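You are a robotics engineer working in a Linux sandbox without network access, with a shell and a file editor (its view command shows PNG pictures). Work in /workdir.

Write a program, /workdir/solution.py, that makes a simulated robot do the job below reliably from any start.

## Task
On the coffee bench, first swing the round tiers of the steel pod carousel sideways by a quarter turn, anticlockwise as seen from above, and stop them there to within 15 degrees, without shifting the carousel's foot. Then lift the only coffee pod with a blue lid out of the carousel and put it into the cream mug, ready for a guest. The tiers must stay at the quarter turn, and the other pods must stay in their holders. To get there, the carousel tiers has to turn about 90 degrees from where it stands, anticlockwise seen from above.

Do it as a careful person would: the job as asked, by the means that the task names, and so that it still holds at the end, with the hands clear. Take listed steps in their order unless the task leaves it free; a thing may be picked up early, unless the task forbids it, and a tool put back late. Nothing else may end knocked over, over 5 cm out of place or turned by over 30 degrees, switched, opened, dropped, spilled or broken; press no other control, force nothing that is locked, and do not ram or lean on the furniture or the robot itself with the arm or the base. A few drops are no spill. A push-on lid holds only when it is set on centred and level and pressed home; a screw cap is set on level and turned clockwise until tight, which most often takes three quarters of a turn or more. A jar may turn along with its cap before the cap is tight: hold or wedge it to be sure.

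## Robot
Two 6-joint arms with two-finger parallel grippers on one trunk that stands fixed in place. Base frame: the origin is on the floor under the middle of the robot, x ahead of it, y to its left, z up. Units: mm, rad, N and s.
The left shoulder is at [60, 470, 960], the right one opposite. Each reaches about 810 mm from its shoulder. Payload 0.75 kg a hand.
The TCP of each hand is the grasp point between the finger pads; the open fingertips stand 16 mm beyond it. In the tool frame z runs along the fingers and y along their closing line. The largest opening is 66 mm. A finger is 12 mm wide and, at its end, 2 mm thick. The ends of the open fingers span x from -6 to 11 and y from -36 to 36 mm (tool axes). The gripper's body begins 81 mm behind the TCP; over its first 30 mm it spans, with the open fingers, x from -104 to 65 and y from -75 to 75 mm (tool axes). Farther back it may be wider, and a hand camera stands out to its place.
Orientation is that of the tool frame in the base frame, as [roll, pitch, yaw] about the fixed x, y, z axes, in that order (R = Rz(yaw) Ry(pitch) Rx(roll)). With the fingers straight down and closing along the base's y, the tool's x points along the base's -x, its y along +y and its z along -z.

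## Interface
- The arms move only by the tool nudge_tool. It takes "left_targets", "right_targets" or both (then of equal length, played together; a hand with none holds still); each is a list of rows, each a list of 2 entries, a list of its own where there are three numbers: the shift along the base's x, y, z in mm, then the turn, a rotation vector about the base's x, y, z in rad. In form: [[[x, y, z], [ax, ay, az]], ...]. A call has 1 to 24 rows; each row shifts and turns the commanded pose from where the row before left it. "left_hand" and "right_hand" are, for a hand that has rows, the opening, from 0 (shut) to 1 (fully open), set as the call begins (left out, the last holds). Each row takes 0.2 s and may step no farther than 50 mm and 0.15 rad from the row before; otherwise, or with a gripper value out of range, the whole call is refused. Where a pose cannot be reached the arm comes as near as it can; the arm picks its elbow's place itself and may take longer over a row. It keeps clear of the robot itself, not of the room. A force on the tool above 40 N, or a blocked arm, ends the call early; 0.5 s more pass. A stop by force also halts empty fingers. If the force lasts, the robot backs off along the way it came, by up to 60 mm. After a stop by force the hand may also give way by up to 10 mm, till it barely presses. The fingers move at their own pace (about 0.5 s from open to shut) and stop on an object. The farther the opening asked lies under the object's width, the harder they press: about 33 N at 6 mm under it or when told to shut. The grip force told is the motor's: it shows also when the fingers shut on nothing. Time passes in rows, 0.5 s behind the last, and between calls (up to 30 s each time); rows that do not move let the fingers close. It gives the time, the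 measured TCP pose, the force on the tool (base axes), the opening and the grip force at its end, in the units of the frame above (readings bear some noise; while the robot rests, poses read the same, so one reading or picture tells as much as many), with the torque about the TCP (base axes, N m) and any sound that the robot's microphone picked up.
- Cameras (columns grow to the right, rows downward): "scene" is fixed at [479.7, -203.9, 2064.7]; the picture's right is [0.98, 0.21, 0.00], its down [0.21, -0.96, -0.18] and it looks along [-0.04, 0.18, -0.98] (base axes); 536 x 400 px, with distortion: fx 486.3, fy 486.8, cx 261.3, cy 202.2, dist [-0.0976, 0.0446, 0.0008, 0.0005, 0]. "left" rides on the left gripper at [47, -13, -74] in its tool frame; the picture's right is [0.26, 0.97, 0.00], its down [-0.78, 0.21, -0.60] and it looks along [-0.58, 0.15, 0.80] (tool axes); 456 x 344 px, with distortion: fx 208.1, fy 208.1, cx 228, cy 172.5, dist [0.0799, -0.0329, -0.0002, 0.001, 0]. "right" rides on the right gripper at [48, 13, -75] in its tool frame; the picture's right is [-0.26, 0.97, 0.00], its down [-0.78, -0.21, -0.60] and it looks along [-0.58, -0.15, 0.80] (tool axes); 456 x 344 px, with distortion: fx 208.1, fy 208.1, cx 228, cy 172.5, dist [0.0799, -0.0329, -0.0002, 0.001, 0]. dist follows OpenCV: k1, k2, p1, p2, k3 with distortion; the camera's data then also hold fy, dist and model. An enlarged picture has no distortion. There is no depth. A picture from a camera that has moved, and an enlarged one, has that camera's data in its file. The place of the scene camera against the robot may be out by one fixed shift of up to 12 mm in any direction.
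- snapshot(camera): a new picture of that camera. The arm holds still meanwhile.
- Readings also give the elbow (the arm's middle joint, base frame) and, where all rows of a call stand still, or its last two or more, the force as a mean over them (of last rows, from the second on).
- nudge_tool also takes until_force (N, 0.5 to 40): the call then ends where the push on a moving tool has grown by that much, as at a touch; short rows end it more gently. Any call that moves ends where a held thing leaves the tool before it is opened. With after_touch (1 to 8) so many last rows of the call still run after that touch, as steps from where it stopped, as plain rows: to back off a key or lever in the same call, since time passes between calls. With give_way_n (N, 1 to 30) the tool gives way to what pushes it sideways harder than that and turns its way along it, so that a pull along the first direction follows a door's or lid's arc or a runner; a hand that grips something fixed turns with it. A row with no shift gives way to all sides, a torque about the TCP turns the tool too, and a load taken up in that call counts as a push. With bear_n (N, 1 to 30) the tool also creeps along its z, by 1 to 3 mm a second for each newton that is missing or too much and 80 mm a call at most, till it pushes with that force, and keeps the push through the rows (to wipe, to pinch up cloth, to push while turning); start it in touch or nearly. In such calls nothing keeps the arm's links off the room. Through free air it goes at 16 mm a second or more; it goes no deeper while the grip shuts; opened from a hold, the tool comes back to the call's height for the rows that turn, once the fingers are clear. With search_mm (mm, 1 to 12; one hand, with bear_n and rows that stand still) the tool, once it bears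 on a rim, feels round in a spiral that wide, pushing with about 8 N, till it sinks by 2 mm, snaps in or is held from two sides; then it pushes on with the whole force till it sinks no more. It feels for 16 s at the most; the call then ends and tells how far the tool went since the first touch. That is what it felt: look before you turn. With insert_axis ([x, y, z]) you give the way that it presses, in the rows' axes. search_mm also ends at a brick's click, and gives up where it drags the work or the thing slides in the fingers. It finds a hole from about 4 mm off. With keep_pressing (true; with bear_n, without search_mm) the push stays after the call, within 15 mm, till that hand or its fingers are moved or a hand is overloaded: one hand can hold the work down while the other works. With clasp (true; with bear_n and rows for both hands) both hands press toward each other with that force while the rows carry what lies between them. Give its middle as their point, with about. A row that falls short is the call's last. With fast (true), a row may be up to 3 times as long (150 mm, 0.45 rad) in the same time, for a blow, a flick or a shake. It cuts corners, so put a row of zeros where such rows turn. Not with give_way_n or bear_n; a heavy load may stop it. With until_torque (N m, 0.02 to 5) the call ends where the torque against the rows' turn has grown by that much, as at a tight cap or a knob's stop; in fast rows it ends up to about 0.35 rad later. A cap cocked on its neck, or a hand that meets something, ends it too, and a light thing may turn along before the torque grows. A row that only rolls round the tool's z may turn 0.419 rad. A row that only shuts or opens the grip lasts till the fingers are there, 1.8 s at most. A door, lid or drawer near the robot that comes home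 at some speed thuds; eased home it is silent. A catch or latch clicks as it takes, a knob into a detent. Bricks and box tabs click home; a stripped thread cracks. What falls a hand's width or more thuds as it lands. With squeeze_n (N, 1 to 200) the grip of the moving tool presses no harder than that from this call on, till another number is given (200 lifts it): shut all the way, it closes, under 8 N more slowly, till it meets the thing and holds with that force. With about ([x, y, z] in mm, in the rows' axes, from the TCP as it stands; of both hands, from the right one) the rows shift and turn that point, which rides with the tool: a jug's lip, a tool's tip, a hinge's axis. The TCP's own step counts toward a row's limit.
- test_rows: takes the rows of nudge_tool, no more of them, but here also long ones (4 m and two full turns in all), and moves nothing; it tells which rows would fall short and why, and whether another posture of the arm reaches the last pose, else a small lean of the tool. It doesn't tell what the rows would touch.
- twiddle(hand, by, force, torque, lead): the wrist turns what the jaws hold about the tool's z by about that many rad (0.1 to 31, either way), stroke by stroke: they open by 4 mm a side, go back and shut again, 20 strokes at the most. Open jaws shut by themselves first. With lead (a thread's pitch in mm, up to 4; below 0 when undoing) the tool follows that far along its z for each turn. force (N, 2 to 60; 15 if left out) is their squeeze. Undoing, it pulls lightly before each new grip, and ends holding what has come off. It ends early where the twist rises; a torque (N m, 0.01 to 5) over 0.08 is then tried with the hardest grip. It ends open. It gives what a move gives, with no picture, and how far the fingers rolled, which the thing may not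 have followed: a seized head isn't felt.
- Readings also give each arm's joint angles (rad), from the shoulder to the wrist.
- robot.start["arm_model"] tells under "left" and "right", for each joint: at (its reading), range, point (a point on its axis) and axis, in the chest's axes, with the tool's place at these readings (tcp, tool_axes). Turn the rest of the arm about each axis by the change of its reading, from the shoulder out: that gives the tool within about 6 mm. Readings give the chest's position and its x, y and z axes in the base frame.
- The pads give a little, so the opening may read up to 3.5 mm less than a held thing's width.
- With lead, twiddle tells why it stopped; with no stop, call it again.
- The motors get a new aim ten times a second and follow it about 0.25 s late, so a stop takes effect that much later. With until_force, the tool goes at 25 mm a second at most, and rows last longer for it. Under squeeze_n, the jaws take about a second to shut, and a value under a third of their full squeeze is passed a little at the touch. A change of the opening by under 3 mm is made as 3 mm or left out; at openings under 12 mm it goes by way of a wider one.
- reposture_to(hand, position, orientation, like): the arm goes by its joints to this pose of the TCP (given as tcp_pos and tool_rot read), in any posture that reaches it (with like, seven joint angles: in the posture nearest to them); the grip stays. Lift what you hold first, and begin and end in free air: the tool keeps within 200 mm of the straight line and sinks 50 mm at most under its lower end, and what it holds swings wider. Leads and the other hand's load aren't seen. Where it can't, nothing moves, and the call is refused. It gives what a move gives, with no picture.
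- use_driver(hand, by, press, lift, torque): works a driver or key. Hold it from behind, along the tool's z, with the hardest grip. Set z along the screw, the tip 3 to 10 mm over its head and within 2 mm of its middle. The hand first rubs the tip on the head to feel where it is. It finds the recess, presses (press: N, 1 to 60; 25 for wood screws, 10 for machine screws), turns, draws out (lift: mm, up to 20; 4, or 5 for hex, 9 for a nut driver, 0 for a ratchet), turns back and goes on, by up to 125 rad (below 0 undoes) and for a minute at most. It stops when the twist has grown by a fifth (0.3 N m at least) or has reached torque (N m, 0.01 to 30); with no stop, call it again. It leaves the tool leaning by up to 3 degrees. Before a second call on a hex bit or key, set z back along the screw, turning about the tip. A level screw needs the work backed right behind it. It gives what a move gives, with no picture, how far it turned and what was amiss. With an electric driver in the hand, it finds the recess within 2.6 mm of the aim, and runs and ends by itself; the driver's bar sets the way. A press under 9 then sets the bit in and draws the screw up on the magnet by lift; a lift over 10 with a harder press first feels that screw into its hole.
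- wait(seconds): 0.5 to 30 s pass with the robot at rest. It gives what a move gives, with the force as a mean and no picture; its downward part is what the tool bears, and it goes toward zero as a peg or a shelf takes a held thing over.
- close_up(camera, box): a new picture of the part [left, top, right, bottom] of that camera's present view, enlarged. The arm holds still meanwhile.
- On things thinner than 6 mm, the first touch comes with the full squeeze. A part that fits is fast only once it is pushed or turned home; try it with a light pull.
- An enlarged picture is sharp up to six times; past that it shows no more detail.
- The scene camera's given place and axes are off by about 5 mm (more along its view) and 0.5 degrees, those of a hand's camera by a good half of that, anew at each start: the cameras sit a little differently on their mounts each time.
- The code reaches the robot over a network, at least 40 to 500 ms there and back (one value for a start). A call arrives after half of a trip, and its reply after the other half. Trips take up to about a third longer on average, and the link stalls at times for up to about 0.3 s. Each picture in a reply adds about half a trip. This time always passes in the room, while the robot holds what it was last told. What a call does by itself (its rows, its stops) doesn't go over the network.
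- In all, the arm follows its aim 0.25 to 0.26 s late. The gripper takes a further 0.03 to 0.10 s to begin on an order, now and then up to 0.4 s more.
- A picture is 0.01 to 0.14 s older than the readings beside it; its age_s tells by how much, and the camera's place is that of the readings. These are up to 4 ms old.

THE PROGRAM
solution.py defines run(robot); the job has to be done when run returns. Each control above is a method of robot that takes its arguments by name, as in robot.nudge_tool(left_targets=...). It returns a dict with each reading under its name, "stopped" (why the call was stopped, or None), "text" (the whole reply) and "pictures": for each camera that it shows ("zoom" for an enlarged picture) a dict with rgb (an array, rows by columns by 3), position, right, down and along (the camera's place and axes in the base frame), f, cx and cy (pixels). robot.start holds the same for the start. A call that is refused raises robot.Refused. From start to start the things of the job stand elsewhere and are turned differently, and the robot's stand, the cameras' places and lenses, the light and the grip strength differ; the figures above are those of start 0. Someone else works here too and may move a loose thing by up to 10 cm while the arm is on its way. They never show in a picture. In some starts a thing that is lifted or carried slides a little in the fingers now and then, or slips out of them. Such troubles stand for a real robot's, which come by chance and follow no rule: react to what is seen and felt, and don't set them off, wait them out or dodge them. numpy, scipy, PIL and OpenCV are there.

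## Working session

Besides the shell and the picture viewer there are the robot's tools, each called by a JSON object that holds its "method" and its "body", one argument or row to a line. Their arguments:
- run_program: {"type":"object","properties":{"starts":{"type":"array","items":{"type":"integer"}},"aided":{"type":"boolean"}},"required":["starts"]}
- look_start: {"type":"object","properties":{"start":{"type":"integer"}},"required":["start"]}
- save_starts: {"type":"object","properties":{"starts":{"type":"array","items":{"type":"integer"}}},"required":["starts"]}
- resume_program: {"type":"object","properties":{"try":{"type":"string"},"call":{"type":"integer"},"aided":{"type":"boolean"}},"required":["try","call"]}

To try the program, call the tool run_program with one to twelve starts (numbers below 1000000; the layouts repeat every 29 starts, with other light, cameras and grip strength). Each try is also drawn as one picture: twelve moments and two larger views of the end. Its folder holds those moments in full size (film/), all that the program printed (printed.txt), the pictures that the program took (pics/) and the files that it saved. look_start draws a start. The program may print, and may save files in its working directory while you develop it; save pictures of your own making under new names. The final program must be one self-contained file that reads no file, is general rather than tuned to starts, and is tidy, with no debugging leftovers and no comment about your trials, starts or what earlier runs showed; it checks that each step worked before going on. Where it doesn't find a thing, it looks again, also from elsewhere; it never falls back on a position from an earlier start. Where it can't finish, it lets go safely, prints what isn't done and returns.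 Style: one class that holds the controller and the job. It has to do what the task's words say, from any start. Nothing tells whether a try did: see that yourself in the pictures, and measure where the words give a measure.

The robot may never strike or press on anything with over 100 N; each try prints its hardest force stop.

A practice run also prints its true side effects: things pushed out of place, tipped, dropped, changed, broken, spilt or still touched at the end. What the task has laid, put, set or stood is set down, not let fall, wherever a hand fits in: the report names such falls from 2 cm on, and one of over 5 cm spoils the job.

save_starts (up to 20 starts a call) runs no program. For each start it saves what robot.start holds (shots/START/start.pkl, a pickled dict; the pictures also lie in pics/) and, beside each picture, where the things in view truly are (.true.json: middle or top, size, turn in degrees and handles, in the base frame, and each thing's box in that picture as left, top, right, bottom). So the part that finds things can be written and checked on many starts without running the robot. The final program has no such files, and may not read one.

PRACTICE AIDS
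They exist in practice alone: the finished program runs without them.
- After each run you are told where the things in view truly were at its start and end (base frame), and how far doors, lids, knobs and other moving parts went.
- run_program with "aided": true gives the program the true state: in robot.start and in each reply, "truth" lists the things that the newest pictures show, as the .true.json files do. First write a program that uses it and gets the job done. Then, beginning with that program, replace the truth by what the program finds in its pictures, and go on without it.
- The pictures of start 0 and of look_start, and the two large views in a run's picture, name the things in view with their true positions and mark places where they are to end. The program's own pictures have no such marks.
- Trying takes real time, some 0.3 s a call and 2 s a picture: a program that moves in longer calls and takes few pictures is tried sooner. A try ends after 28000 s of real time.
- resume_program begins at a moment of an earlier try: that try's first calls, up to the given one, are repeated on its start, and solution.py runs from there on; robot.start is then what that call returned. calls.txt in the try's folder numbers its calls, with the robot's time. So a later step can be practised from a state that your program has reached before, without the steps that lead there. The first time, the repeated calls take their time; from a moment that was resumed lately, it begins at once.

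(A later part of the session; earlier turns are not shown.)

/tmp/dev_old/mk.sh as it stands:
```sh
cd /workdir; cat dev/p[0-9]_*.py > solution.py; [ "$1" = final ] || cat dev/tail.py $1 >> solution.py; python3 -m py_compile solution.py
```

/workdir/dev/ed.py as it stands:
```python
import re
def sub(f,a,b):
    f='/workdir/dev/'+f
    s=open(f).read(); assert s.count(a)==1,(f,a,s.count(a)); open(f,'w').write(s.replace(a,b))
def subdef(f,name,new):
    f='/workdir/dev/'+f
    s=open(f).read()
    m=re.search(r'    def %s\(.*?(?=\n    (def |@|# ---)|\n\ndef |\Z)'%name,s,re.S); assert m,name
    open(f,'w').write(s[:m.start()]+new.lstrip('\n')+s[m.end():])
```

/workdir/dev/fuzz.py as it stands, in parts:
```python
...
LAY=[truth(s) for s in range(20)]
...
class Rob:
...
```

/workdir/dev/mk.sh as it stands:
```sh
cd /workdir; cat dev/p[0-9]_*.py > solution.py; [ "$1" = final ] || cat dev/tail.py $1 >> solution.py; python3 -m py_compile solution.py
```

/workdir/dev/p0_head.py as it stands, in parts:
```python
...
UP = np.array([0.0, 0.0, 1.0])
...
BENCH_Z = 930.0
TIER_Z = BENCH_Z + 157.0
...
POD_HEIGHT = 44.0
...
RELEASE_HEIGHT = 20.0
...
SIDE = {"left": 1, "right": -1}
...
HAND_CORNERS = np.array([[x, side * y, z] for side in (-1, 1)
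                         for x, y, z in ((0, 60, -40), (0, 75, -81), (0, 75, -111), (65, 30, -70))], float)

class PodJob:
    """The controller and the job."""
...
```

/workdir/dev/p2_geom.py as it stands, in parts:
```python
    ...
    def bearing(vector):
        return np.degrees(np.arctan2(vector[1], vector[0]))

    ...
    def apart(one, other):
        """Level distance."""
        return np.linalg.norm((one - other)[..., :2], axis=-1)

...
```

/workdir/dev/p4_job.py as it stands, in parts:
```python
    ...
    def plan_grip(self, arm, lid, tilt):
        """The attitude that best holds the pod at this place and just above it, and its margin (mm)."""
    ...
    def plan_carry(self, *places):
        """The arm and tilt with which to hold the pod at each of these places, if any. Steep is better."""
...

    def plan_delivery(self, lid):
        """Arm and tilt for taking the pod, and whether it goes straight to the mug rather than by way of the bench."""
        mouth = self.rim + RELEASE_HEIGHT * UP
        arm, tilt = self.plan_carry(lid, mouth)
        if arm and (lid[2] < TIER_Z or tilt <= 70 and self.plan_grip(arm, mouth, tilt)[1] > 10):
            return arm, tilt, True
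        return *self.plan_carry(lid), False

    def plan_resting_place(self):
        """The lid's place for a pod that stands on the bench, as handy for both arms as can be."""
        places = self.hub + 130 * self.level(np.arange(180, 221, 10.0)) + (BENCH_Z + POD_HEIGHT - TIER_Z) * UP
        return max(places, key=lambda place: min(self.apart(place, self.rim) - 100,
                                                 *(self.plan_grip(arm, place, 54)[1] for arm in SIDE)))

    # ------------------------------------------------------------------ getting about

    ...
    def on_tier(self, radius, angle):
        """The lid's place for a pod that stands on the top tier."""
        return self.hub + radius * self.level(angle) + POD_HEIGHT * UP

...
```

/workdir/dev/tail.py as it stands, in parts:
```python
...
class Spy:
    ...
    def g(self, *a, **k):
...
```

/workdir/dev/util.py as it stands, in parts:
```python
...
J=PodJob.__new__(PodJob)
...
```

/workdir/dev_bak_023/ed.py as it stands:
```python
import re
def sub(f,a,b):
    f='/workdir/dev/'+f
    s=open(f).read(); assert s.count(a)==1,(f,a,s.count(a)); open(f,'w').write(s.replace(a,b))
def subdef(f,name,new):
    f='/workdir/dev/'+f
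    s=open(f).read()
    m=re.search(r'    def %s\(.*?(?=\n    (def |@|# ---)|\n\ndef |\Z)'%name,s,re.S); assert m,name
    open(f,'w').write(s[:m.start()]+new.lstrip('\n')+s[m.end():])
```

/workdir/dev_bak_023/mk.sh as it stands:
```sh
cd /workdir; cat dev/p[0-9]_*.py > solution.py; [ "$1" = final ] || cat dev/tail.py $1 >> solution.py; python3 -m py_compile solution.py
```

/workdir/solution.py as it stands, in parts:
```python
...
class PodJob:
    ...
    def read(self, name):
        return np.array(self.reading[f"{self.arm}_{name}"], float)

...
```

```bash
cd /workdir && cat > dev/plans.py <<'E'
from fuzz import *
def f(R): z=R.apply(UP); return 'h%.0f'%J.bearing(z)
extra=[(np.array([620,115,0.]),0,np.array([480,-134,1025.])),(np.array([620,115,0.]),0,np.array([496,-117,1025.])),(np.array([620,115,0.]),0,np.array([525,-125,1025.])),(np.array([620,65,0.]),0,np.array([530,-135,1025.])),(np.array([570,115,0.]),0,np.array([480,-135,1025.])),(np.array([570,15,0.]),0,np.array([470,-135,1025.])),(np.array([620,15,0.]),0,np.array([475,-120,1025.]))]
for k,(h,_,mug) in enumerate(LAY+extra):
    m=PodJob(Rob()); m.hub=np.r_[h[:2],TIER_Z]; m.rim=mug; lid=m.on_tier(55,146); mouth=mug+20*UP
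    arm,t,d=m.plan_delivery(lid); o=[k,arm[0],t,f(m.plan_grip(arm,lid,t)[0])]
    if d: o+=[f(m.plan_grip(arm,mouth,t)[0])]
    else:
        p=m.plan_resting_place(); a2,t2,d2=m.plan_delivery(p); g=m.plan_grip(a2,p,t2); o+=['RELAY',np.round(p-m.hub)[:2],a2[0],t2,d2,f(g[0]),round(g[1]),m.plan_carry(lid,mouth)]
    print(*o,end=' | ' if d else '\n')
E
python3 dev/plans.py; echo; echo ---; python3 - <<'E'
import sys; sys.path.insert(0,'dev')
from ed import *
sub('p0_head.py','''                         for x, y, z in ((0, 60, -40), (0, 75, -81), (0, 75, -111), (65, 30, -70))], float)''',
'''                         for x, y, z in ((0, 60, -40), (0, 75, -81), (0, 75, -111), (65, 30, -70),
                                         (30, 25, -150), (30, 25, -200))], float)''')
subdef('p4_job.py','plan_delivery','''
    def plan_delivery(self, lid):
        """Arm and tilt for taking the pod, and whether it goes straight to the mug rather than by way of the bench."""
        mouth = self.rim + RELEASE_HEIGHT * UP
        arm, tilt = self.plan_carry(lid, mouth)
        if arm:
            easy = tilt <= 70 and self.plan_grip(arm, mouth, tilt)[1] > 10
            if easy or lid[2] < TIER_Z or not self.plan_carry(self.plan_resting_place(), mouth)[0]:
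                return arm, tilt, True
        return *self.plan_carry(lid), False
''')
subdef('p4_job.py','plan_resting_place','''
    def plan_resting_place(self):
        """The lid's place for a pod that stands on the bench, as handy for both arms as can be."""
        places = [np.r_[self.hub[:2] + [-130, y], BENCH_Z + POD_HEIGHT] for y in range(-100, 61, 20)]
        return max(places, key=lambda place: min(self.apart(place, self.rim) - 100,
                                                 *(self.plan_grip(arm, place, 54)[1] for arm in SIDE)))
''')
E
python3 dev/plans.py
```

```text
0 l 74 h-3 RELAY [-130.    0.] r 66 True h3 13 ('left', 74)
1 l 50 h6 h-33 | 2 l 62 h6 h-39 | 3 l 58 h6 h-48 | 4 l 50 h6 h-60 | 5 l 50 h6 h-60 | 6 l 62 h6 h-48 | 7 l 70 h3 h-45 | 8 l 50 h6 h-63 | 9 l 62 h6 h-57 | 10 l 50 h6 h-48 | 11 l 50 h6 h-54 | 12 l 62 h6 h-45 | 13 l 62 h3 h-45 | 14 l 62 h6 h-42 | 15 l 50 h6 h-60 | 16 l 62 h6 h-48 | 17 l 54 h6 h-57 | 18 l 58 h6 h-36 | 19 l 70 h3 RELAY [-130.    0.] r 62 True h27 15 ('left', 74)
20 l 70 h6 h-54 | 21 l 70 h6 h-54 | 22 l 58 h6 RELAY [-122.  -44.] r 62 True h30 15 ('left', 74)
23 l 70 h3 RELAY [-128.  -23.] r 62 True h21 19 ('left', 82)
24 l 70 h6 h-54 | 25 l 70 h0 h-45 | 26 l 74 h-3 RELAY [-130.    0.] l 66 True h-27 13 ('left', 74)

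---
0 l 74 h-3 RELAY [-130.   40.] r 62 True h24 17 ('left', 74)
1 l 50 h6 h-33 | 2 l 62 h6 h-39 | 3 l 58 h6 h-48 | 4 l 50 h6 h-60 | 5 l 50 h6 h-60 | 6 l 62 h6 h-48 | 7 l 70 h3 h-45 | 8 l 50 h6 h-63 | 9 l 62 h6 h-57 | 10 l 50 h6 h-48 | 11 l 50 h6 h-54 | 12 l 62 h6 h-45 | 13 l 62 h3 h-45 | 14 l 62 h6 h-42 | 15 l 50 h6 h-60 | 16 l 62 h6 h-48 | 17 l 54 h6 h-57 | 18 l 58 h6 h-36 | 19 l 70 h3 RELAY [-130.    0.] r 62 True h27 15 ('left', 74)
20 l 70 h6 h-54 | 21 l 70 h6 h-54 | 22 l 58 h6 RELAY [-130.  -80.] r 62 True h15 15 ('left', 74)
23 l 70 h3 RELAY [-130.  -20.] r 58 True h24 18 ('left', 82)
24 l 70 h6 h-54 | 25 l 70 h0 h-45 | 26 l 74 h-3 RELAY [-130.   60.] l 66 True h15 13 ('left', 74)
```

```bash
cd /workdir && export OMP_NUM_THREADS=1 OPENBLAS_NUM_THREADS=1; python3 dev/fuzz.py none 400 1000 10| cut -c1-200; python3 dev/fuzz.py mug 200 400 8| cut -c1-200;  python3 dev/fuzz.py bench 0 300 10| cut -c1-200; sh dev/mk.sh
```

```text
True 651 [620.  15.] [ -94. -130.] None (7, 'back_off') (3, 'back_off') lr ['the left arm cannot reach [ 573.   45. 1173.]']
none 600 of 600 flagged 1
True 314 [570. 115.] [-103. -280.] mug -> [-103. -280.  -62.] (24, 'back_off>set_down') (13, 'deliver>lower_into_mug') lrr ['the right arm cannot reach [ 444.   77. 1093.]']
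mug 200 of 200 flagged 1
False 50 [620. 115.] [ -97. -208.] pod -> [ -63. -134. -113.] (26, 'pick') (16, 'carry_to_front') l ['neither hand can get at the pod', 'Not done:  (no hand gets the pod there)']
False 124 [620. 115.] [-100. -173.] pod -> [ -72.  -95. -113.] (25, 'pick') (16, 'carry_to_front') l ['neither hand can get at the pod', 'Not done:  (no hand gets the pod there)']
False 177 [620.  65.] [-133. -155.] pod -> [-119.  -76. -113.] (24, 'pick') (16, 'carry_to_front') l ['neither hand can get at the pod', 'Not done:  (no hand gets the pod there)']
False 257 [620. 115.] [ -96. -208.] pod -> [ -74. -113. -113.] (24, 'set_down') (16, 'carry_to_front') l ['neither hand can get at the pod', 'Not done:  (no hand gets the pod there)']
bench 78 of 82 flagged 4
```

{"method": "run_program", "body": {
  "starts": [89929,209003,319106,449822,551037,680241]
}}

```text
start 89929: the program ran to its end; ended at 240 s after 137 calls; force stops 0; side effects: none; picture: runs/025_start89929/film.png
truly, at the start (base frame, mm): carousel tiers middle [620.0, 15.0, 1019.0], turned to 0.0 degrees (shut 0.0, open 360.0); coffee pod middle [650.0, 61.0, 1109.0], turned -30.0 degrees; mug middle [490.0, -137.0, 977.0], turned 178.0 degrees; small cup button middle [513.0, 260.0, 1158.0], slid to -0.0 (shut 0.0, open 3.0); toaster cancel button middle [510.0, -565.0, 968.0], slid to -0.0 (shut 0.0, open 2.0); brass weight middle [500.0, -390.0, 955.0], turned -90.0 degrees; toaster browning dial middle [507.0, -625.0, 968.0], turned to 100.0 degrees (shut 0.0, open 250.0); sugar packet dish middle [550.0, 385.0, 960.0], turned -90.0 degrees; sugar packet middle [550.0, 385.0, 948.0], turned -82.0 degrees; toaster lever middle [615.0, -595.0, 1053.0], slid to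 -0.0 (shut 0.0, open 76.0); brewer lid middle [569.0, 215.0, 1205.0], turned to -0.0 degrees (shut 0.0, open 80.0); toaster middle [632.0, -595.0, 1025.0], turned -90.0 degrees; painted glass bowl middle [670.0, -340.0, 993.0], turned -90.0 degrees
truly, at the end (base frame, mm): carousel tiers middle [620.0, 15.0, 1019.0], turned to 88.3 degrees (shut 0.0, open 360.0); coffee pod middle [504.0, -135.0, 959.0], turned 81.0 degrees; mug middle [490.0, -137.0, 977.0], turned 178.0 degrees; large cup button middle [513.0, 170.0, 1158.0], slid to -0.0 (shut 0.0, open 3.0); coffee pod middle [591.0, -32.0, 977.0], turned -122.0 degrees; coffee pod middle [594.0, 63.0, 977.0], turned 118.0 degrees; brewer lid middle [569.0, 215.0, 1205.0], turned to -0.0 degrees (shut 0.0, open 80.0); small cup button middle [513.0, 260.0, 1158.0], slid to -0.0 (shut 0.0, open 3.0); syrup pump middle [654.0, -115.0, 1276.0], slid to -0.0 (shut 0.0, open 20.0); coffee pod middle [646.0, -33.0, 977.0], turned -62.0 degrees; pod carousel middle [620.0, 15.0, 1037.0], turned -90.0 degrees; syrup bottle middle [670.0, -115.0, 1077.0], turned -90.0 degrees; coffee pod middle [649.0, 62.0, 977.0], turned 58.0 degrees; coffee pod middle [675.0, 13.0, 977.0], turned -2.0 degrees; pod coffee brewer middle [640.0, 215.0, 1076.0], turned -90.0 degrees; sugar packet dish middle [550.0, 385.0, 960.0], turned -90.0 degrees
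truly, parts that move: carousel tiers turns from 0 (shut) to 360 (open) degrees: 0 at the start, 0 to 88.4 on the way, 88.3 at the end; small cup button slides from 0 (shut) to 3 (open) mm: -0 at the start, -0 to -0 on the way, -0 at the end; toaster cancel button slides from 0 (shut) to 2 (open) mm: -0 at the start, -0 to -0 on the way, -0 at the end; toaster browning dial turns from 0 (shut) to 250 (open) degrees: 100 at the start, 100 to 100 on the way, 100 at the end; toaster lever slides from 0 (shut) to 76 (open) mm: -0 at the start, -0 to -0 on the way, -0 at the end; brewer lid turns from 0 (shut) to 80 (open) degrees: -0 at the start, -0 to -0 on the way, -0 at the end; syrup pump slides from 0 (shut) to 20 (open) mm: -0 at the start, -0 to -0 on the way, -0 at the end; large cup button slides from 0 (shut) to 3 (open) mm: -0 at the start, -0 to -0 on the way, -0 at the end

start 209003: the program ran to its end; ended at 206 s after 133 calls; force stops 0; side effects: none; picture: runs/025_start209003/film.png
truly, at the start (base frame, mm): carousel tiers middle [620.0, 15.0, 1019.0], turned to 0.0 degrees (shut 0.0, open 360.0); coffee pod middle [650.0, 61.0, 1109.0], turned -30.0 degrees; mug middle [490.0, -137.0, 977.0], turned 178.0 degrees; toaster cancel button middle [510.0, -565.0, 968.0], slid to -0.0 (shut 0.0, open 2.0); brass weight middle [500.0, -390.0, 955.0], turned -90.0 degrees; toaster browning dial middle [507.0, -625.0, 968.0], turned to 100.0 degrees (shut 0.0, open 250.0); sugar packet dish middle [550.0, 385.0, 960.0], turned -90.0 degrees; sugar packet middle [550.0, 385.0, 948.0], turned -82.0 degrees; toaster lever middle [615.0, -595.0, 1053.0], slid to -0.0 (shut 0.0, open 76.0); brewer lid middle [569.0, 215.0, 1205.0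], turned to -0.0 degrees (shut 0.0, open 80.0); toaster middle [632.0, -595.0, 1025.0], turned -90.0 degrees; painted glass bowl middle [670.0, -340.0, 993.0], turned -90.0 degrees
truly, at the end (base frame, mm): carousel tiers middle [620.0, 15.0, 1019.0], turned to 87.4 degrees (shut 0.0, open 360.0); coffee pod middle [512.0, -139.0, 959.0], turned 81.0 degrees; mug middle [490.0, -137.0, 977.0], turned 178.0 degrees; large cup button middle [513.0, 170.0, 1158.0], slid to -0.0 (shut 0.0, open 3.0); coffee pod middle [590.0, -31.0, 977.0], turned -123.0 degrees; coffee pod middle [595.0, 64.0, 977.0], turned 117.0 degrees; brewer lid middle [569.0, 215.0, 1205.0], turned to -0.0 degrees (shut 0.0, open 80.0); syrup pump middle [654.0, -115.0, 1276.0], slid to -0.0 (shut 0.0, open 20.0); coffee pod middle [645.0, -34.0, 977.0], turned -63.0 degrees; pod carousel middle [620.0, 15.0, 1037.0], turned -90.0 degrees; syrup bottle middle [670.0, -115.0, 1077.0], turned -90.0 degrees; coffee pod middle [650.0, 61.0, 977.0], turned 57.0 degrees; coffee pod middle [675.0, 13.0, 977.0], turned -3.0 degrees; pod coffee brewer middle [640.0, 215.0, 1076.0], turned -90.0 degrees; sugar packet dish middle [550.0, 385.0, 960.0], turned -90.0 degrees; sugar packet middle [550.0, 385.0, 948.0], turned -82.0 degrees
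truly, parts that move: carousel tiers turns from 0 (shut) to 360 (open) degrees: 0 at the start, 0 to 87.5 on the way, 87.4 at the end; toaster cancel button slides from 0 (shut) to 2 (open) mm: -0 at the start, -0 to -0 on the way, -0 at the end; toaster browning dial turns from 0 (shut) to 250 (open) degrees: 100 at the start, 100 to 100 on the way, 100 at the end; toaster lever slides from 0 (shut) to 76 (open) mm: -0 at the start, -0 to -0 on the way, -0 at the end; brewer lid turns from 0 (shut) to 80 (open) degrees: -0 at the start, -0 to -0 on the way, -0 at the end; syrup pump slides from 0 (shut) to 20 (open) mm: -0 at the start, -0 to -0 on the way, -0 at the end; large cup button slides from 0 (shut) to 3 (open) mm: -0 at the start, -0 to -0 on the way, -0 at the end; small cup button slides from 0 (shut) to 3 (open) mm: -0 at the start, -0 to -0 on the way, -0 at the end

start 319106: the program ran to its end; ended at 145 s after 110 calls; force stops 0; side effects: none; picture: runs/025_start319106/film.png
truly, at the start (base frame, mm): carousel tiers middle [620.0, 65.0, 1019.0], turned to 0.0 degrees (shut 0.0, open 360.0); coffee pod middle [650.0, 111.0, 1109.0], turned -30.0 degrees; mug middle [487.0, -119.0, 977.0], turned 115.0 degrees; toaster cancel button middle [510.0, -515.0, 968.0], slid to -0.0 (shut 0.0, open 2.0); toaster browning dial middle [507.0, -575.0, 968.0], turned to 100.0 degrees (shut 0.0, open 250.0); brass weight middle [500.0, -340.0, 955.0], turned -90.0 degrees; sugar packet dish middle [550.0, 435.0, 960.0], turned -90.0 degrees; sugar packet middle [550.0, 435.0, 948.0], turned -82.0 degrees; toaster lever middle [615.0, -545.0, 1053.0], slid to -0.0 (shut 0.0, open 76.0); brewer lid middle [569.0, 265.0,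 1205.0], turned to -0.0 degrees (shut 0.0, open 80.0); toaster middle [632.0, -545.0, 1025.0], turned -90.0 degrees; pod coffee brewer middle [640.0, 265.0, 1076.0], turned -90.0 degrees; painted glass bowl middle [670.0, -290.0, 993.0], turned -90.0 degrees
truly, at the end (base frame, mm): carousel tiers middle [620.0, 65.0, 1019.0], turned to 88.1 degrees (shut 0.0, open 360.0); coffee pod middle [491.0, -129.0, 959.0], turned -1.0 degrees; mug middle [488.0, -119.0, 977.0], turned 115.0 degrees; brewer lid middle [569.0, 265.0, 1205.0], turned to -0.0 degrees (shut 0.0, open 80.0); toaster cancel button middle [510.0, -515.0, 968.0], slid to -0.0 (shut 0.0, open 2.0); coffee pod middle [594.0, 114.0, 977.0], turned 118.0 degrees; toaster browning dial middle [507.0, -575.0, 968.0], turned to 100.0 degrees (shut 0.0, open 250.0); coffee pod middle [591.0, 18.0, 977.0], turned -122.0 degrees; brass weight middle [500.0, -340.0, 955.0], turned -90.0 degrees; syrup pump middle [654.0, -65.0, 1276.0], slid to -0.0 (shut 0.0, open 20.0); coffee pod middle [649.0, 112.0, 977.0], turned 58.0 degrees; toaster lever middle [615.0, -545.0, 1053.0], slid to -0.0 (shut 0.0, open 76.0); pod carousel middle [620.0, 65.0, 1037.0], turned -90.0 degrees; pod coffee brewer middle [640.0, 265.0, 1076.0], turned -90.0 degrees; coffee pod middle [646.0, 16.0, 977.0], turned -62.0 degrees; coffee pod middle [675.0, 63.0, 977.0], turned -2.0 degrees
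truly, parts that move: carousel tiers turns from 0 (shut) to 360 (open) degrees: 0 at the start, 0 to 88.1 on the way, 88.1 at the end; toaster cancel button slides from 0 (shut) to 2 (open) mm: -0 at the start, -0 to -0 on the way, -0 at the end; toaster browning dial turns from 0 (shut) to 250 (open) degrees: 100 at the start, 100 to 100 on the way, 100 at the end; toaster lever slides from 0 (shut) to 76 (open) mm: -0 at the start, -0 to -0 on the way, -0 at the end; brewer lid turns from 0 (shut) to 80 (open) degrees: -0 at the start, -0 to -0 on the way, -0 at the end; syrup pump slides from 0 (shut) to 20 (open) mm: -0 at the start, -0 to -0 on the way, -0 at the end

start 449822: the program ran to its end; ended at 129 s after 85 calls; force stops 0; side effects: none; picture: runs/025_start449822/film.png
truly, at the start (base frame, mm): carousel tiers middle [620.0, 115.0, 1019.0], turned to 0.0 degrees (shut 0.0, open 360.0); coffee pod middle [650.0, 161.0, 1109.0], turned -30.0 degrees; mug middle [530.0, -59.0, 977.0], turned -12.0 degrees; large cup button middle [513.0, 270.0, 1158.0], slid to -0.0 (shut 0.0, open 3.0); small cup button middle [513.0, 360.0, 1158.0], slid to -0.0 (shut 0.0, open 3.0); toaster cancel button middle [510.0, -465.0, 968.0], slid to -0.0 (shut 0.0, open 2.0); toaster browning dial middle [507.0, -525.0, 968.0], turned to 100.0 degrees (shut 0.0, open 250.0); brewer lid middle [569.0, 315.0, 1205.0], turned to -0.0 degrees (shut 0.0, open 80.0); toaster lever middle [615.0, -495.0, 1053.0], slid to -0.0 (shut 0.0, open 76.0); brass weight middle [500.0, -290.0, 955.0], turned -90.0 degrees; toaster middle [632.0, -495.0, 1025.0], turned -90.0 degrees; coffee pod middle [572.0, 142.0, 977.0], turned 150.0 degrees; coffee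 pod middle [572.0, 87.0, 977.0], turned -150.0 degrees; pod coffee brewer middle [640.0, 315.0, 1076.0], turned -90.0 degrees; coffee pod middle [620.0, 60.0, 977.0], turned -90.0 degrees; syrup pump middle [654.0, -15.0, 1276.0], slid to -0.0 (shut 0.0, open 20.0)
truly, at the end (base frame, mm): carousel tiers middle [620.0, 115.0, 1019.0], turned to 89.7 degrees (shut 0.0, open 360.0); coffee pod middle [505.0, -49.0, 959.0], turned 11.0 degrees; mug middle [530.0, -59.0, 977.0], turned -12.0 degrees; brewer lid middle [569.0, 315.0, 1205.0], turned to -0.0 degrees (shut 0.0, open 80.0); toaster cancel button middle [510.0, -465.0, 968.0], slid to -0.0 (shut 0.0, open 2.0); toaster browning dial middle [507.0, -525.0, 968.0], turned to 100.0 degrees (shut 0.0, open 250.0); coffee pod middle [593.0, 163.0, 977.0], turned 120.0 degrees; coffee pod middle [592.0, 67.0, 977.0], turned -120.0 degrees; syrup pump middle [654.0, -15.0, 1276.0], slid to -0.0 (shut 0.0, open 20.0); toaster lever middle [615.0, -495.0, 1053.0], slid to -0.0 (shut 0.0, open 76.0); coffee pod middle [648.0, 163.0, 977.0], turned 60.0 degrees; pod carousel middle [620.0, 115.0, 1037.0], turned -90.0 degrees; coffee pod middle [647.0, 67.0, 977.0], turned -60.0 degrees; brass weight middle [500.0, -290.0, 955.0], turned -90.0 degrees; pod coffee brewer middle [640.0, 315.0, 1076.0], turned -90.0 degrees; syrup bottle middle [670.0, -15.0, 1077.0], turned -90.0 degrees
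truly, parts that move: carousel tiers turns from 0 (shut) to 360 (open) degrees: 0 at the start, 0 to 89.7 on the way, 89.7 at the end; large cup button slides from 0 (shut) to 3 (open) mm: -0 at the start, -0 to -0 on the way, -0 at the end; small cup button slides from 0 (shut) to 3 (open) mm: -0 at the start, -0 to -0 on the way, -0 at the end; toaster cancel button slides from 0 (shut) to 2 (open) mm: -0 at the start, -0 to -0 on the way, -0 at the end; toaster browning dial turns from 0 (shut) to 250 (open) degrees: 100 at the start, 100 to 100 on the way, 100 at the end; brewer lid turns from 0 (shut) to 80 (open) degrees: -0 at the start, -0 to -0 on the way, -0 at the end; toaster lever slides from 0 (shut) to 76 (open) mm: -0 at the start, -0 to -0 on the way, -0 at the end; syrup pump slides from 0 (shut) to 20 (open) mm: -0 at the start, -0 to -0 on the way, -0 at the end

start 551037: the program ran to its end; ended at 120 s after 88 calls; force stops 0; side effects: none; picture: runs/025_start551037/film.png
truly, at the start (base frame, mm): carousel tiers middle [520.0, 115.0, 1019.0], turned to 0.0 degrees (shut 0.0, open 360.0); coffee pod middle [550.0, 161.0, 1109.0], turned -30.0 degrees; mug middle [383.0, -108.0, 977.0], turned 68.0 degrees; large cup button middle [413.0, 270.0, 1158.0], slid to -0.0 (shut 0.0, open 3.0); brewer lid middle [469.0, 315.0, 1205.0], turned to -0.0 degrees (shut 0.0, open 80.0); toaster cancel button middle [410.0, -465.0, 968.0], slid to -0.0 (shut 0.0, open 2.0); toaster browning dial middle [407.0, -525.0, 968.0], turned to 100.0 degrees (shut 0.0, open 250.0); toaster lever middle [515.0, -495.0, 1053.0], slid to -0.0 (shut 0.0, open 76.0); toaster middle [532.0, -495.0, 1025.0], turned -90.0 degrees; brass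 weight middle [400.0, -290.0, 955.0], turned -90.0 degrees; coffee pod middle [472.0, 142.0, 977.0], turned 150.0 degrees; coffee pod middle [472.0, 87.0, 977.0], turned -150.0 degrees; pod coffee brewer middle [540.0, 315.0, 1076.0], turned -90.0 degrees; syrup pump middle [554.0, -15.0, 1276.0], slid to -0.0 (shut 0.0, open 20.0); coffee pod middle [520.0, 60.0, 977.0], turned -90.0 degrees; pod carousel middle [520.0, 115.0, 1037.0], turned -90.0 degrees
truly, at the end (base frame, mm): carousel tiers middle [520.0, 115.0, 1019.0], turned to 89.8 degrees (shut 0.0, open 360.0); coffee pod middle [369.0, -122.0, 959.0], turned -17.0 degrees; mug middle [383.0, -108.0, 977.0], turned 68.0 degrees; large cup button middle [413.0, 270.0, 1158.0], slid to -0.0 (shut 0.0, open 3.0); toaster cancel button middle [410.0, -465.0, 968.0], slid to -0.0 (shut 0.0, open 2.0); toaster browning dial middle [407.0, -525.0, 968.0], turned to 100.0 degrees (shut 0.0, open 250.0); toaster lever middle [515.0, -495.0, 1053.0], slid to -0.0 (shut 0.0, open 76.0); brewer lid middle [469.0, 315.0, 1205.0], turned to -0.0 degrees (shut 0.0, open 80.0); toaster middle [532.0, -495.0, 1025.0], turned -90.0 degrees; coffee pod middle [493.0, 163.0, 977.0], turned 120.0 degrees; brass weight middle [400.0, -290.0, 955.0], turned -90.0 degrees; coffee pod middle [492.0, 67.0, 977.0], turned -120.0 degrees; syrup pump middle [554.0, -15.0, 1276.0], slid to -0.0 (shut 0.0, open 20.0); coffee pod middle [548.0, 163.0, 977.0], turned 60.0 degrees; pod carousel middle [520.0, 115.0, 1037.0], turned -90.0 degrees; coffee pod middle [547.0, 67.0, 977.0], turned -60.0 degrees
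truly, parts that move: carousel tiers turns from 0 (shut) to 360 (open) degrees: 0 at the start, 0 to 89.9 on the way, 89.8 at the end; large cup button slides from 0 (shut) to 3 (open) mm: -0 at the start, -0 to -0 on the way, -0 at the end; brewer lid turns from 0 (shut) to 80 (open) degrees: -0 at the start, -0 to -0 on the way, -0 at the end; toaster cancel button slides from 0 (shut) to 2 (open) mm: -0 at the start, -0 to -0 on the way, -0 at the end; toaster browning dial turns from 0 (shut) to 250 (open) degrees: 100 at the start, 100 to 100 on the way, 100 at the end; toaster lever slides from 0 (shut) to 76 (open) mm: -0 at the start, -0 to -0 on the way, -0 at the end; syrup pump slides from 0 (shut) to 20 (open) mm: -0 at the start, -0 to -0 on the way, -0 at the end

start 680241: the program ran to its end; ended at 125 s after 85 calls; force stops 0; side effects: none; picture: runs/025_start680241/film.png
truly, at the start (base frame, mm): carousel tiers middle [570.0, 115.0, 1019.0], turned to 0.0 degrees (shut 0.0, open 360.0); coffee pod middle [600.0, 161.0, 1109.0], turned -30.0 degrees; mug middle [439.0, -107.0, 977.0], turned 7.0 degrees; small cup button middle [463.0, 360.0, 1158.0], slid to -0.0 (shut 0.0, open 3.0); toaster cancel button middle [460.0, -465.0, 968.0], slid to -0.0 (shut 0.0, open 2.0); toaster browning dial middle [457.0, -525.0, 968.0], turned to 100.0 degrees (shut 0.0, open 250.0); brewer lid middle [519.0, 315.0, 1205.0], turned to -0.0 degrees (shut 0.0, open 80.0); toaster lever middle [565.0, -495.0, 1053.0], slid to -0.0 (shut 0.0, open 76.0); sugar packet dish middle [500.0, 485.0, 960.0], turned -90.0 degrees; sugar packet middle [500.0, 485.0, 948.0], turned -82.0 degrees; brass weight middle [450.0, -290.0, 955.0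], turned -90.0 degrees; toaster middle [582.0, -495.0, 1025.0], turned -90.0 degrees; pod coffee brewer middle [590.0, 315.0, 1076.0], turned -90.0 degrees; dark roast pouch middle [680.0, 485.0, 1065.0], turned -80.0 degrees; brewer water tank middle [681.0, 315.0, 1132.0], turned -90.0 degrees; painted glass bowl middle [620.0, -240.0, 993.0], turned -90.0 degrees
truly, at the end (base frame, mm): carousel tiers middle [570.0, 115.0, 1019.0], turned to 89.7 degrees (shut 0.0, open 360.0); coffee pod middle [426.0, -102.0, 959.0], turned 27.0 degrees; mug middle [439.0, -107.0, 977.0], turned 7.0 degrees; toaster cancel button middle [460.0, -465.0, 968.0], slid to -0.0 (shut 0.0, open 2.0); toaster browning dial middle [457.0, -525.0, 968.0], turned to 100.0 degrees (shut 0.0, open 250.0); brewer lid middle [519.0, 315.0, 1205.0], turned to -0.0 degrees (shut 0.0, open 80.0); toaster lever middle [565.0, -495.0, 1053.0], slid to -0.0 (shut 0.0, open 76.0); coffee pod middle [543.0, 163.0, 977.0], turned 120.0 degrees; coffee pod middle [542.0, 68.0, 977.0], turned -120.0 degrees; brass weight middle [450.0, -290.0, 955.0], turned -90.0 degrees; toaster middle [582.0, -495.0, 1025.0], turned -90.0 degrees; syrup pump middle [604.0, -15.0, 1276.0], slid to -0.0 (shut 0.0, open 20.0); pod carousel middle [570.0, 115.0, 1037.0], turned -90.0 degrees; coffee pod middle [598.0, 162.0, 977.0], turned 60.0 degrees; coffee pod middle [597.0, 67.0, 977.0], turned -60.0 degrees; syrup bottle middle [620.0, -15.0, 1077.0], turned -90.0 degrees
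truly, parts that move: carousel tiers turns from 0 (shut) to 360 (open) degrees: 0 at the start, 0 to 89.7 on the way, 89.7 at the end; small cup button slides from 0 (shut) to 3 (open) mm: -0 at the start, -0 to -0 on the way, -0 at the end; toaster cancel button slides from 0 (shut) to 2 (open) mm: -0 at the start, -0 to -0 on the way, -0 at the end; toaster browning dial turns from 0 (shut) to 250 (open) degrees: 100 at the start, 100 to 100 on the way, 100 at the end; brewer lid turns from 0 (shut) to 80 (open) degrees: -0 at the start, -0 to -0 on the way, -0 at the end; toaster lever slides from 0 (shut) to 76 (open) mm: -0 at the start, -0 to -0 on the way, -0 at the end; syrup pump slides from 0 (shut) to 20 (open) mm: -0 at the start, -0 to -0 on the way, -0 at the end
```

```bash
cd /workdir && grep "plan_deliv\|sight_mug\|sight_load" runs/025_start319106/log.txt | cut -c1-120; sh dev/mk.sh final; awk 'length>120' solution.py | wc -l; python3 -m pyflakes solution.py 2>&1 | head; grep -n "open(\|pickle\|truth\|note(\|start [0-9]\|import" solution.py; python3 - <<'E'
import re
s=open('/workdir/solution.py').read()
for n in re.findall(r'^([A-Z_]+) =',s,re.M)+re.findall(r'def (\w+)',s):
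    if len(re.findall(r'\b'+n+r'\b',s))<2: print('unused',n)
E
md5sum solution.py; wc -l solution.py
```

```text
#72 plan_delivery -> (left 70 True)
#75 sight_mug -> True 0.60 change [6.1 -4.7 -4.5] lean [1.7 0.1 -0.0]
#78 sight_mug -> True 0.46 change [-4.5 -1.4 3.0] lean [1.7 0.1 -0.0]
#97 sight_load -> [-1.5 1.3 -0.0]
#101 sight_mug -> True 0.30 change [1.1 0.3 0.9] lean [2.7 1.1 -0.0]
0
python3.13: No module named pyflakes
7:import cv2
8:import numpy as np
9:from scipy.optimize import least_squares
10:from scipy.spatial.transform import Rotation
unused __init__
unused run
561ddd7888bd3a218429a35b44b013d4  solution.py
933 solution.py
```

{"method": "run_program", "body": {
  "starts": [783320,878797,961234,20,21,22,23,24,25,26,27,28]
}}

```text
start 783320: the program ran to its end; ended at 143 s after 94 calls; force stops 0; side effects: none; picture: runs/026_start783320/film.png
truly, at the start (base frame, mm): carousel tiers middle [570.0, 115.0, 1019.0], turned to 0.0 degrees (shut 0.0, open 360.0); coffee pod middle [600.0, 161.0, 1109.0], turned -30.0 degrees; mug middle [435.0, -20.0, 977.0], turned -171.0 degrees; large cup button middle [463.0, 270.0, 1158.0], slid to -0.0 (shut 0.0, open 3.0); small cup button middle [463.0, 360.0, 1158.0], slid to -0.0 (shut 0.0, open 3.0); toaster cancel button middle [460.0, -465.0, 968.0], slid to -0.0 (shut 0.0, open 2.0); toaster browning dial middle [457.0, -525.0, 968.0], turned to 100.0 degrees (shut 0.0, open 250.0); brewer lid middle [519.0, 315.0, 1205.0], turned to -0.0 degrees (shut 0.0, open 80.0); toaster lever middle [565.0, -495.0, 1053.0], slid to -0.0 (shut 0.0, open 76.0); brass weight middle [450.0, -290.0, 955.0], turned -90.0 degrees; toaster middle [582.0, -495.0, 1025.0], turned -90.0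 degrees; coffee pod middle [522.0, 142.0, 977.0], turned 150.0 degrees; coffee pod middle [522.0, 87.0, 977.0], turned -150.0 degrees; pod coffee brewer middle [590.0, 315.0, 1076.0], turned -90.0 degrees; syrup pump middle [604.0, -15.0, 1276.0], slid to -0.0 (shut 0.0, open 20.0); coffee pod middle [570.0, 60.0, 977.0], turned -90.0 degrees
truly, at the end (base frame, mm): carousel tiers middle [570.0, 115.0, 1019.0], turned to 87.1 degrees (shut 0.0, open 360.0); coffee pod middle [459.0, -18.0, 959.0], turned -17.0 degrees; mug middle [435.0, -20.0, 977.0], turned -171.0 degrees; toaster cancel button middle [460.0, -465.0, 968.0], slid to -0.0 (shut 0.0, open 2.0); small cup button middle [463.0, 360.0, 1158.0], slid to -0.0 (shut 0.0, open 3.0); toaster browning dial middle [457.0, -525.0, 968.0], turned to 100.0 degrees (shut 0.0, open 250.0); brewer lid middle [519.0, 315.0, 1205.0], turned to -0.0 degrees (shut 0.0, open 80.0); coffee pod middle [545.0, 164.0, 977.0], turned 117.0 degrees; toaster lever middle [565.0, -495.0, 1053.0], slid to -0.0 (shut 0.0, open 76.0); coffee pod middle [540.0, 69.0, 977.0], turned -123.0 degrees; brass weight middle [450.0, -290.0, 955.0], turned -90.0 degrees; toaster middle [582.0, -495.0, 1025.0], turned -90.0 degrees; pod carousel middle [570.0, 115.0, 1037.0], turned -90.0 degrees; coffee pod middle [600.0, 161.0, 977.0], turned 57.0 degrees; syrup pump middle [604.0, -15.0, 1276.0], slid to -0.0 (shut 0.0, open 20.0); coffee pod middle [595.0, 66.0, 977.0], turned -63.0 degrees
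truly, parts that move: carousel tiers turns from 0 (shut) to 360 (open) degrees: 0 at the start, 0 to 87.2 on the way, 87.1 at the end; large cup button slides from 0 (shut) to 3 (open) mm: -0 at the start, -0 to -0 on the way, -0 at the end; small cup button slides from 0 (shut) to 3 (open) mm: -0 at the start, -0 to -0 on the way, -0 at the end; toaster cancel button slides from 0 (shut) to 2 (open) mm: -0 at the start, -0 to -0 on the way, -0 at the end; toaster browning dial turns from 0 (shut) to 250 (open) degrees: 100 at the start, 100 to 100 on the way, 100 at the end; brewer lid turns from 0 (shut) to 80 (open) degrees: -0 at the start, -0 to -0 on the way, -0 at the end; toaster lever slides from 0 (shut) to 76 (open) mm: -0 at the start, -0 to -0 on the way, -0 at the end; syrup pump slides from 0 (shut) to 20 (open) mm: -0 at the start, -0 to -0 on the way, -0 at the end

start 878797: the program ran to its end; ended at 211 s after 145 calls; force stops 0; side effects: none; picture: runs/026_start878797/film.png
truly, at the start (base frame, mm): carousel tiers middle [520.0, 115.0, 1019.0], turned to 0.0 degrees (shut 0.0, open 360.0); coffee pod middle [550.0, 161.0, 1109.0], turned -30.0 degrees; mug middle [421.0, -55.0, 977.0], turned 93.0 degrees; large cup button middle [413.0, 270.0, 1158.0], slid to -0.0 (shut 0.0, open 3.0); toaster cancel button middle [410.0, -465.0, 968.0], slid to -0.0 (shut 0.0, open 2.0); toaster browning dial middle [407.0, -525.0, 968.0], turned to 100.0 degrees (shut 0.0, open 250.0); toaster lever middle [515.0, -495.0, 1053.0], slid to -0.0 (shut 0.0, open 76.0); small cup button middle [413.0, 360.0, 1158.0], slid to -0.0 (shut 0.0, open 3.0); toaster middle [532.0, -495.0, 1025.0], turned -90.0 degrees; brewer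 lid middle [469.0, 315.0, 1205.0], turned to -0.0 degrees (shut 0.0, open 80.0); brass weight middle [400.0, -290.0, 955.0], turned -90.0 degrees; coffee pod middle [472.0, 142.0, 977.0], turned 150.0 degrees; coffee pod middle [472.0, 87.0, 977.0], turned -150.0 degrees; syrup pump middle [554.0, -15.0, 1276.0], slid to -0.0 (shut 0.0, open 20.0); coffee pod middle [520.0, 60.0, 977.0], turned -90.0 degrees; pod coffee brewer middle [540.0, 315.0, 1076.0], turned -90.0 degrees
truly, at the end (base frame, mm): carousel tiers middle [520.0, 115.0, 1019.0], turned to 87.5 degrees (shut 0.0, open 360.0); coffee pod middle [425.0, -72.0, 959.0], turned 17.0 degrees; mug middle [421.0, -55.0, 977.0], turned 93.0 degrees; large cup button middle [413.0, 270.0, 1158.0], slid to -0.0 (shut 0.0, open 3.0); toaster cancel button middle [410.0, -465.0, 968.0], slid to -0.0 (shut 0.0, open 2.0); toaster browning dial middle [407.0, -525.0, 968.0], turned to 100.0 degrees (shut 0.0, open 250.0); toaster lever middle [515.0, -495.0, 1053.0], slid to -0.0 (shut 0.0, open 76.0); small cup button middle [413.0, 360.0, 1158.0], slid to -0.0 (shut 0.0, open 3.0); brewer lid middle [469.0, 315.0, 1205.0], turned to -0.0 degrees (shut 0.0, open 80.0); toaster middle [532.0, -495.0, 1025.0], turned -90.0 degrees; coffee pod middle [495.0, 164.0, 977.0], turned 118.0 degrees; brass weight middle [400.0, -290.0, 955.0], turned -90.0 degrees; coffee pod middle [490.0, 69.0, 977.0], turned -122.0 degrees; coffee pod middle [550.0, 161.0, 977.0], turned 58.0 degrees; pod carousel middle [520.0, 115.0, 1037.0], turned -90.0 degrees; coffee pod middle [545.0, 66.0, 977.0], turned -62.0 degrees
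truly, parts that move: carousel tiers turns from 0 (shut) to 360 (open) degrees: 0 at the start, 0 to 87.6 on the way, 87.5 at the end; large cup button slides from 0 (shut) to 3 (open) mm: -0 at the start, -0 to -0 on the way, -0 at the end; toaster cancel button slides from 0 (shut) to 2 (open) mm: -0 at the start, -0 to -0 on the way, -0 at the end; toaster browning dial turns from 0 (shut) to 250 (open) degrees: 100 at the start, 100 to 100 on the way, 100 at the end; toaster lever slides from 0 (shut) to 76 (open) mm: -0 at the start, -0 to -0 on the way, -0 at the end; small cup button slides from 0 (shut) to 3 (open) mm: -0 at the start, -0 to -0 on the way, -0 at the end; brewer lid turns from 0 (shut) to 80 (open) degrees: -0 at the start, -0 to -0 on the way, -0 at the end; syrup pump slides from 0 (shut) to 20 (open) mm: -0 at the start, -0 to -0 on the way, -0 at the end

start 961234: the program ran to its end; ended at 212 s after 123 calls; force stops 0; side effects: none; picture: runs/026_start961234/film.png
truly, at the start (base frame, mm): carousel tiers middle [620.0, 15.0, 1019.0], turned to 0.0 degrees (shut 0.0, open 360.0); coffee pod middle [650.0, 61.0, 1109.0], turned -30.0 degrees; mug middle [490.0, -137.0, 977.0], turned 178.0 degrees; small cup button middle [513.0, 260.0, 1158.0], slid to -0.0 (shut 0.0, open 3.0); toaster cancel button middle [510.0, -565.0, 968.0], slid to -0.0 (shut 0.0, open 2.0); brass weight middle [500.0, -390.0, 955.0], turned -90.0 degrees; toaster browning dial middle [507.0, -625.0, 968.0], turned to 100.0 degrees (shut 0.0, open 250.0); sugar packet dish middle [550.0, 385.0, 960.0], turned -90.0 degrees; sugar packet middle [550.0, 385.0, 948.0], turned -82.0 degrees; toaster lever middle [615.0, -595.0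, 1053.0], slid to -0.0 (shut 0.0, open 76.0); brewer lid middle [569.0, 215.0, 1205.0], turned to -0.0 degrees (shut 0.0, open 80.0); toaster middle [632.0, -595.0, 1025.0], turned -90.0 degrees; painted glass bowl middle [670.0, -340.0, 993.0], turned -90.0 degrees
truly, at the end (base frame, mm): carousel tiers middle [620.0, 15.0, 1019.0], turned to 85.9 degrees (shut 0.0, open 360.0); coffee pod middle [507.0, -137.0, 959.0], turned 103.0 degrees; mug middle [490.0, -137.0, 977.0], turned 178.0 degrees; large cup button middle [513.0, 170.0, 1158.0], slid to -0.0 (shut 0.0, open 3.0); coffee pod middle [589.0, -31.0, 977.0], turned -124.0 degrees; coffee pod middle [596.0, 64.0, 977.0], turned 116.0 degrees; syrup pump middle [654.0, -115.0, 1276.0], slid to -0.0 (shut 0.0, open 20.0); brewer lid middle [569.0, 215.0, 1205.0], turned to -0.0 degrees (shut 0.0, open 80.0); small cup button middle [513.0, 260.0, 1158.0], slid to -0.0 (shut 0.0, open 3.0); coffee pod middle [644.0, -35.0, 977.0], turned -64.0 degrees; syrup bottle middle [670.0, -115.0, 1077.0], turned -90.0 degrees; pod carousel middle [620.0, 15.0, 1037.0], turned -90.0 degrees; coffee pod middle [651.0, 61.0, 977.0], turned 56.0 degrees; coffee pod middle [675.0, 11.0, 977.0], turned -4.0 degrees; pod coffee brewer middle [640.0, 215.0, 1076.0], turned -90.0 degrees; sugar packet dish middle [550.0, 385.0, 960.0], turned -90.0 degrees
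truly, parts that move: carousel tiers turns from 0 (shut) to 360 (open) degrees: 0 at the start, 0 to 86 on the way, 85.9 at the end; small cup button slides from 0 (shut) to 3 (open) mm: -0 at the start, -0 to -0 on the way, -0 at the end; toaster cancel button slides from 0 (shut) to 2 (open) mm: -0 at the start, -0 to -0 on the way, -0 at the end; toaster browning dial turns from 0 (shut) to 250 (open) degrees: 100 at the start, 100 to 100 on the way, 100 at the end; toaster lever slides from 0 (shut) to 76 (open) mm: -0 at the start, -0 to -0 on the way, -0 at the end; brewer lid turns from 0 (shut) to 80 (open) degrees: -0 at the start, -0 to -0 on the way, -0 at the end; syrup pump slides from 0 (shut) to 20 (open) mm: -0 at the start, -0 to -0 on the way, -0 at the end; large cup button slides from 0 (shut) to 3 (open) mm: -0 at the start, -0 to -0 on the way, -0 at the end

start 20: the program ran to its end; ended at 142 s after 100 calls; force stops 0; side effects: none; picture: runs/026_start20/film.png
truly, at the start (base frame, mm): carousel tiers middle [520.0, 15.0, 1019.0], turned to 0.0 degrees (shut 0.0, open 360.0); coffee pod middle [550.0, 61.0, 1109.0], turned -30.0 degrees; mug middle [432.0, -137.0, 977.0], turned 21.0 degrees; small cup button middle [413.0, 260.0, 1158.0], slid to -0.0 (shut 0.0, open 3.0); toaster cancel button middle [410.0, -565.0, 968.0], slid to -0.0 (shut 0.0, open 2.0); brass weight middle [400.0, -390.0, 955.0], turned -90.0 degrees; toaster browning dial middle [407.0, -625.0, 968.0], turned to 100.0 degrees (shut 0.0, open 250.0); sugar packet dish middle [450.0, 385.0, 960.0], turned -90.0 degrees; toaster lever middle [515.0, -595.0, 1053.0], slid to -0.0 (shut 0.0, open 76.0); sugar packet middle [450.0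, 385.0, 948.0], turned -82.0 degrees; toaster middle [532.0, -595.0, 1025.0], turned -90.0 degrees; brewer lid middle [469.0, 215.0, 1205.0], turned to -0.0 degrees (shut 0.0, open 80.0); painted glass bowl middle [570.0, -340.0, 993.0], turned -90.0 degrees; dark roast pouch middle [630.0, 385.0, 1065.0], turned -80.0 degrees; pod coffee brewer middle [540.0, 215.0, 1076.0], turned -90.0 degrees; brewer water tank middle [631.0, 215.0, 1132.0], turned -90.0 degrees
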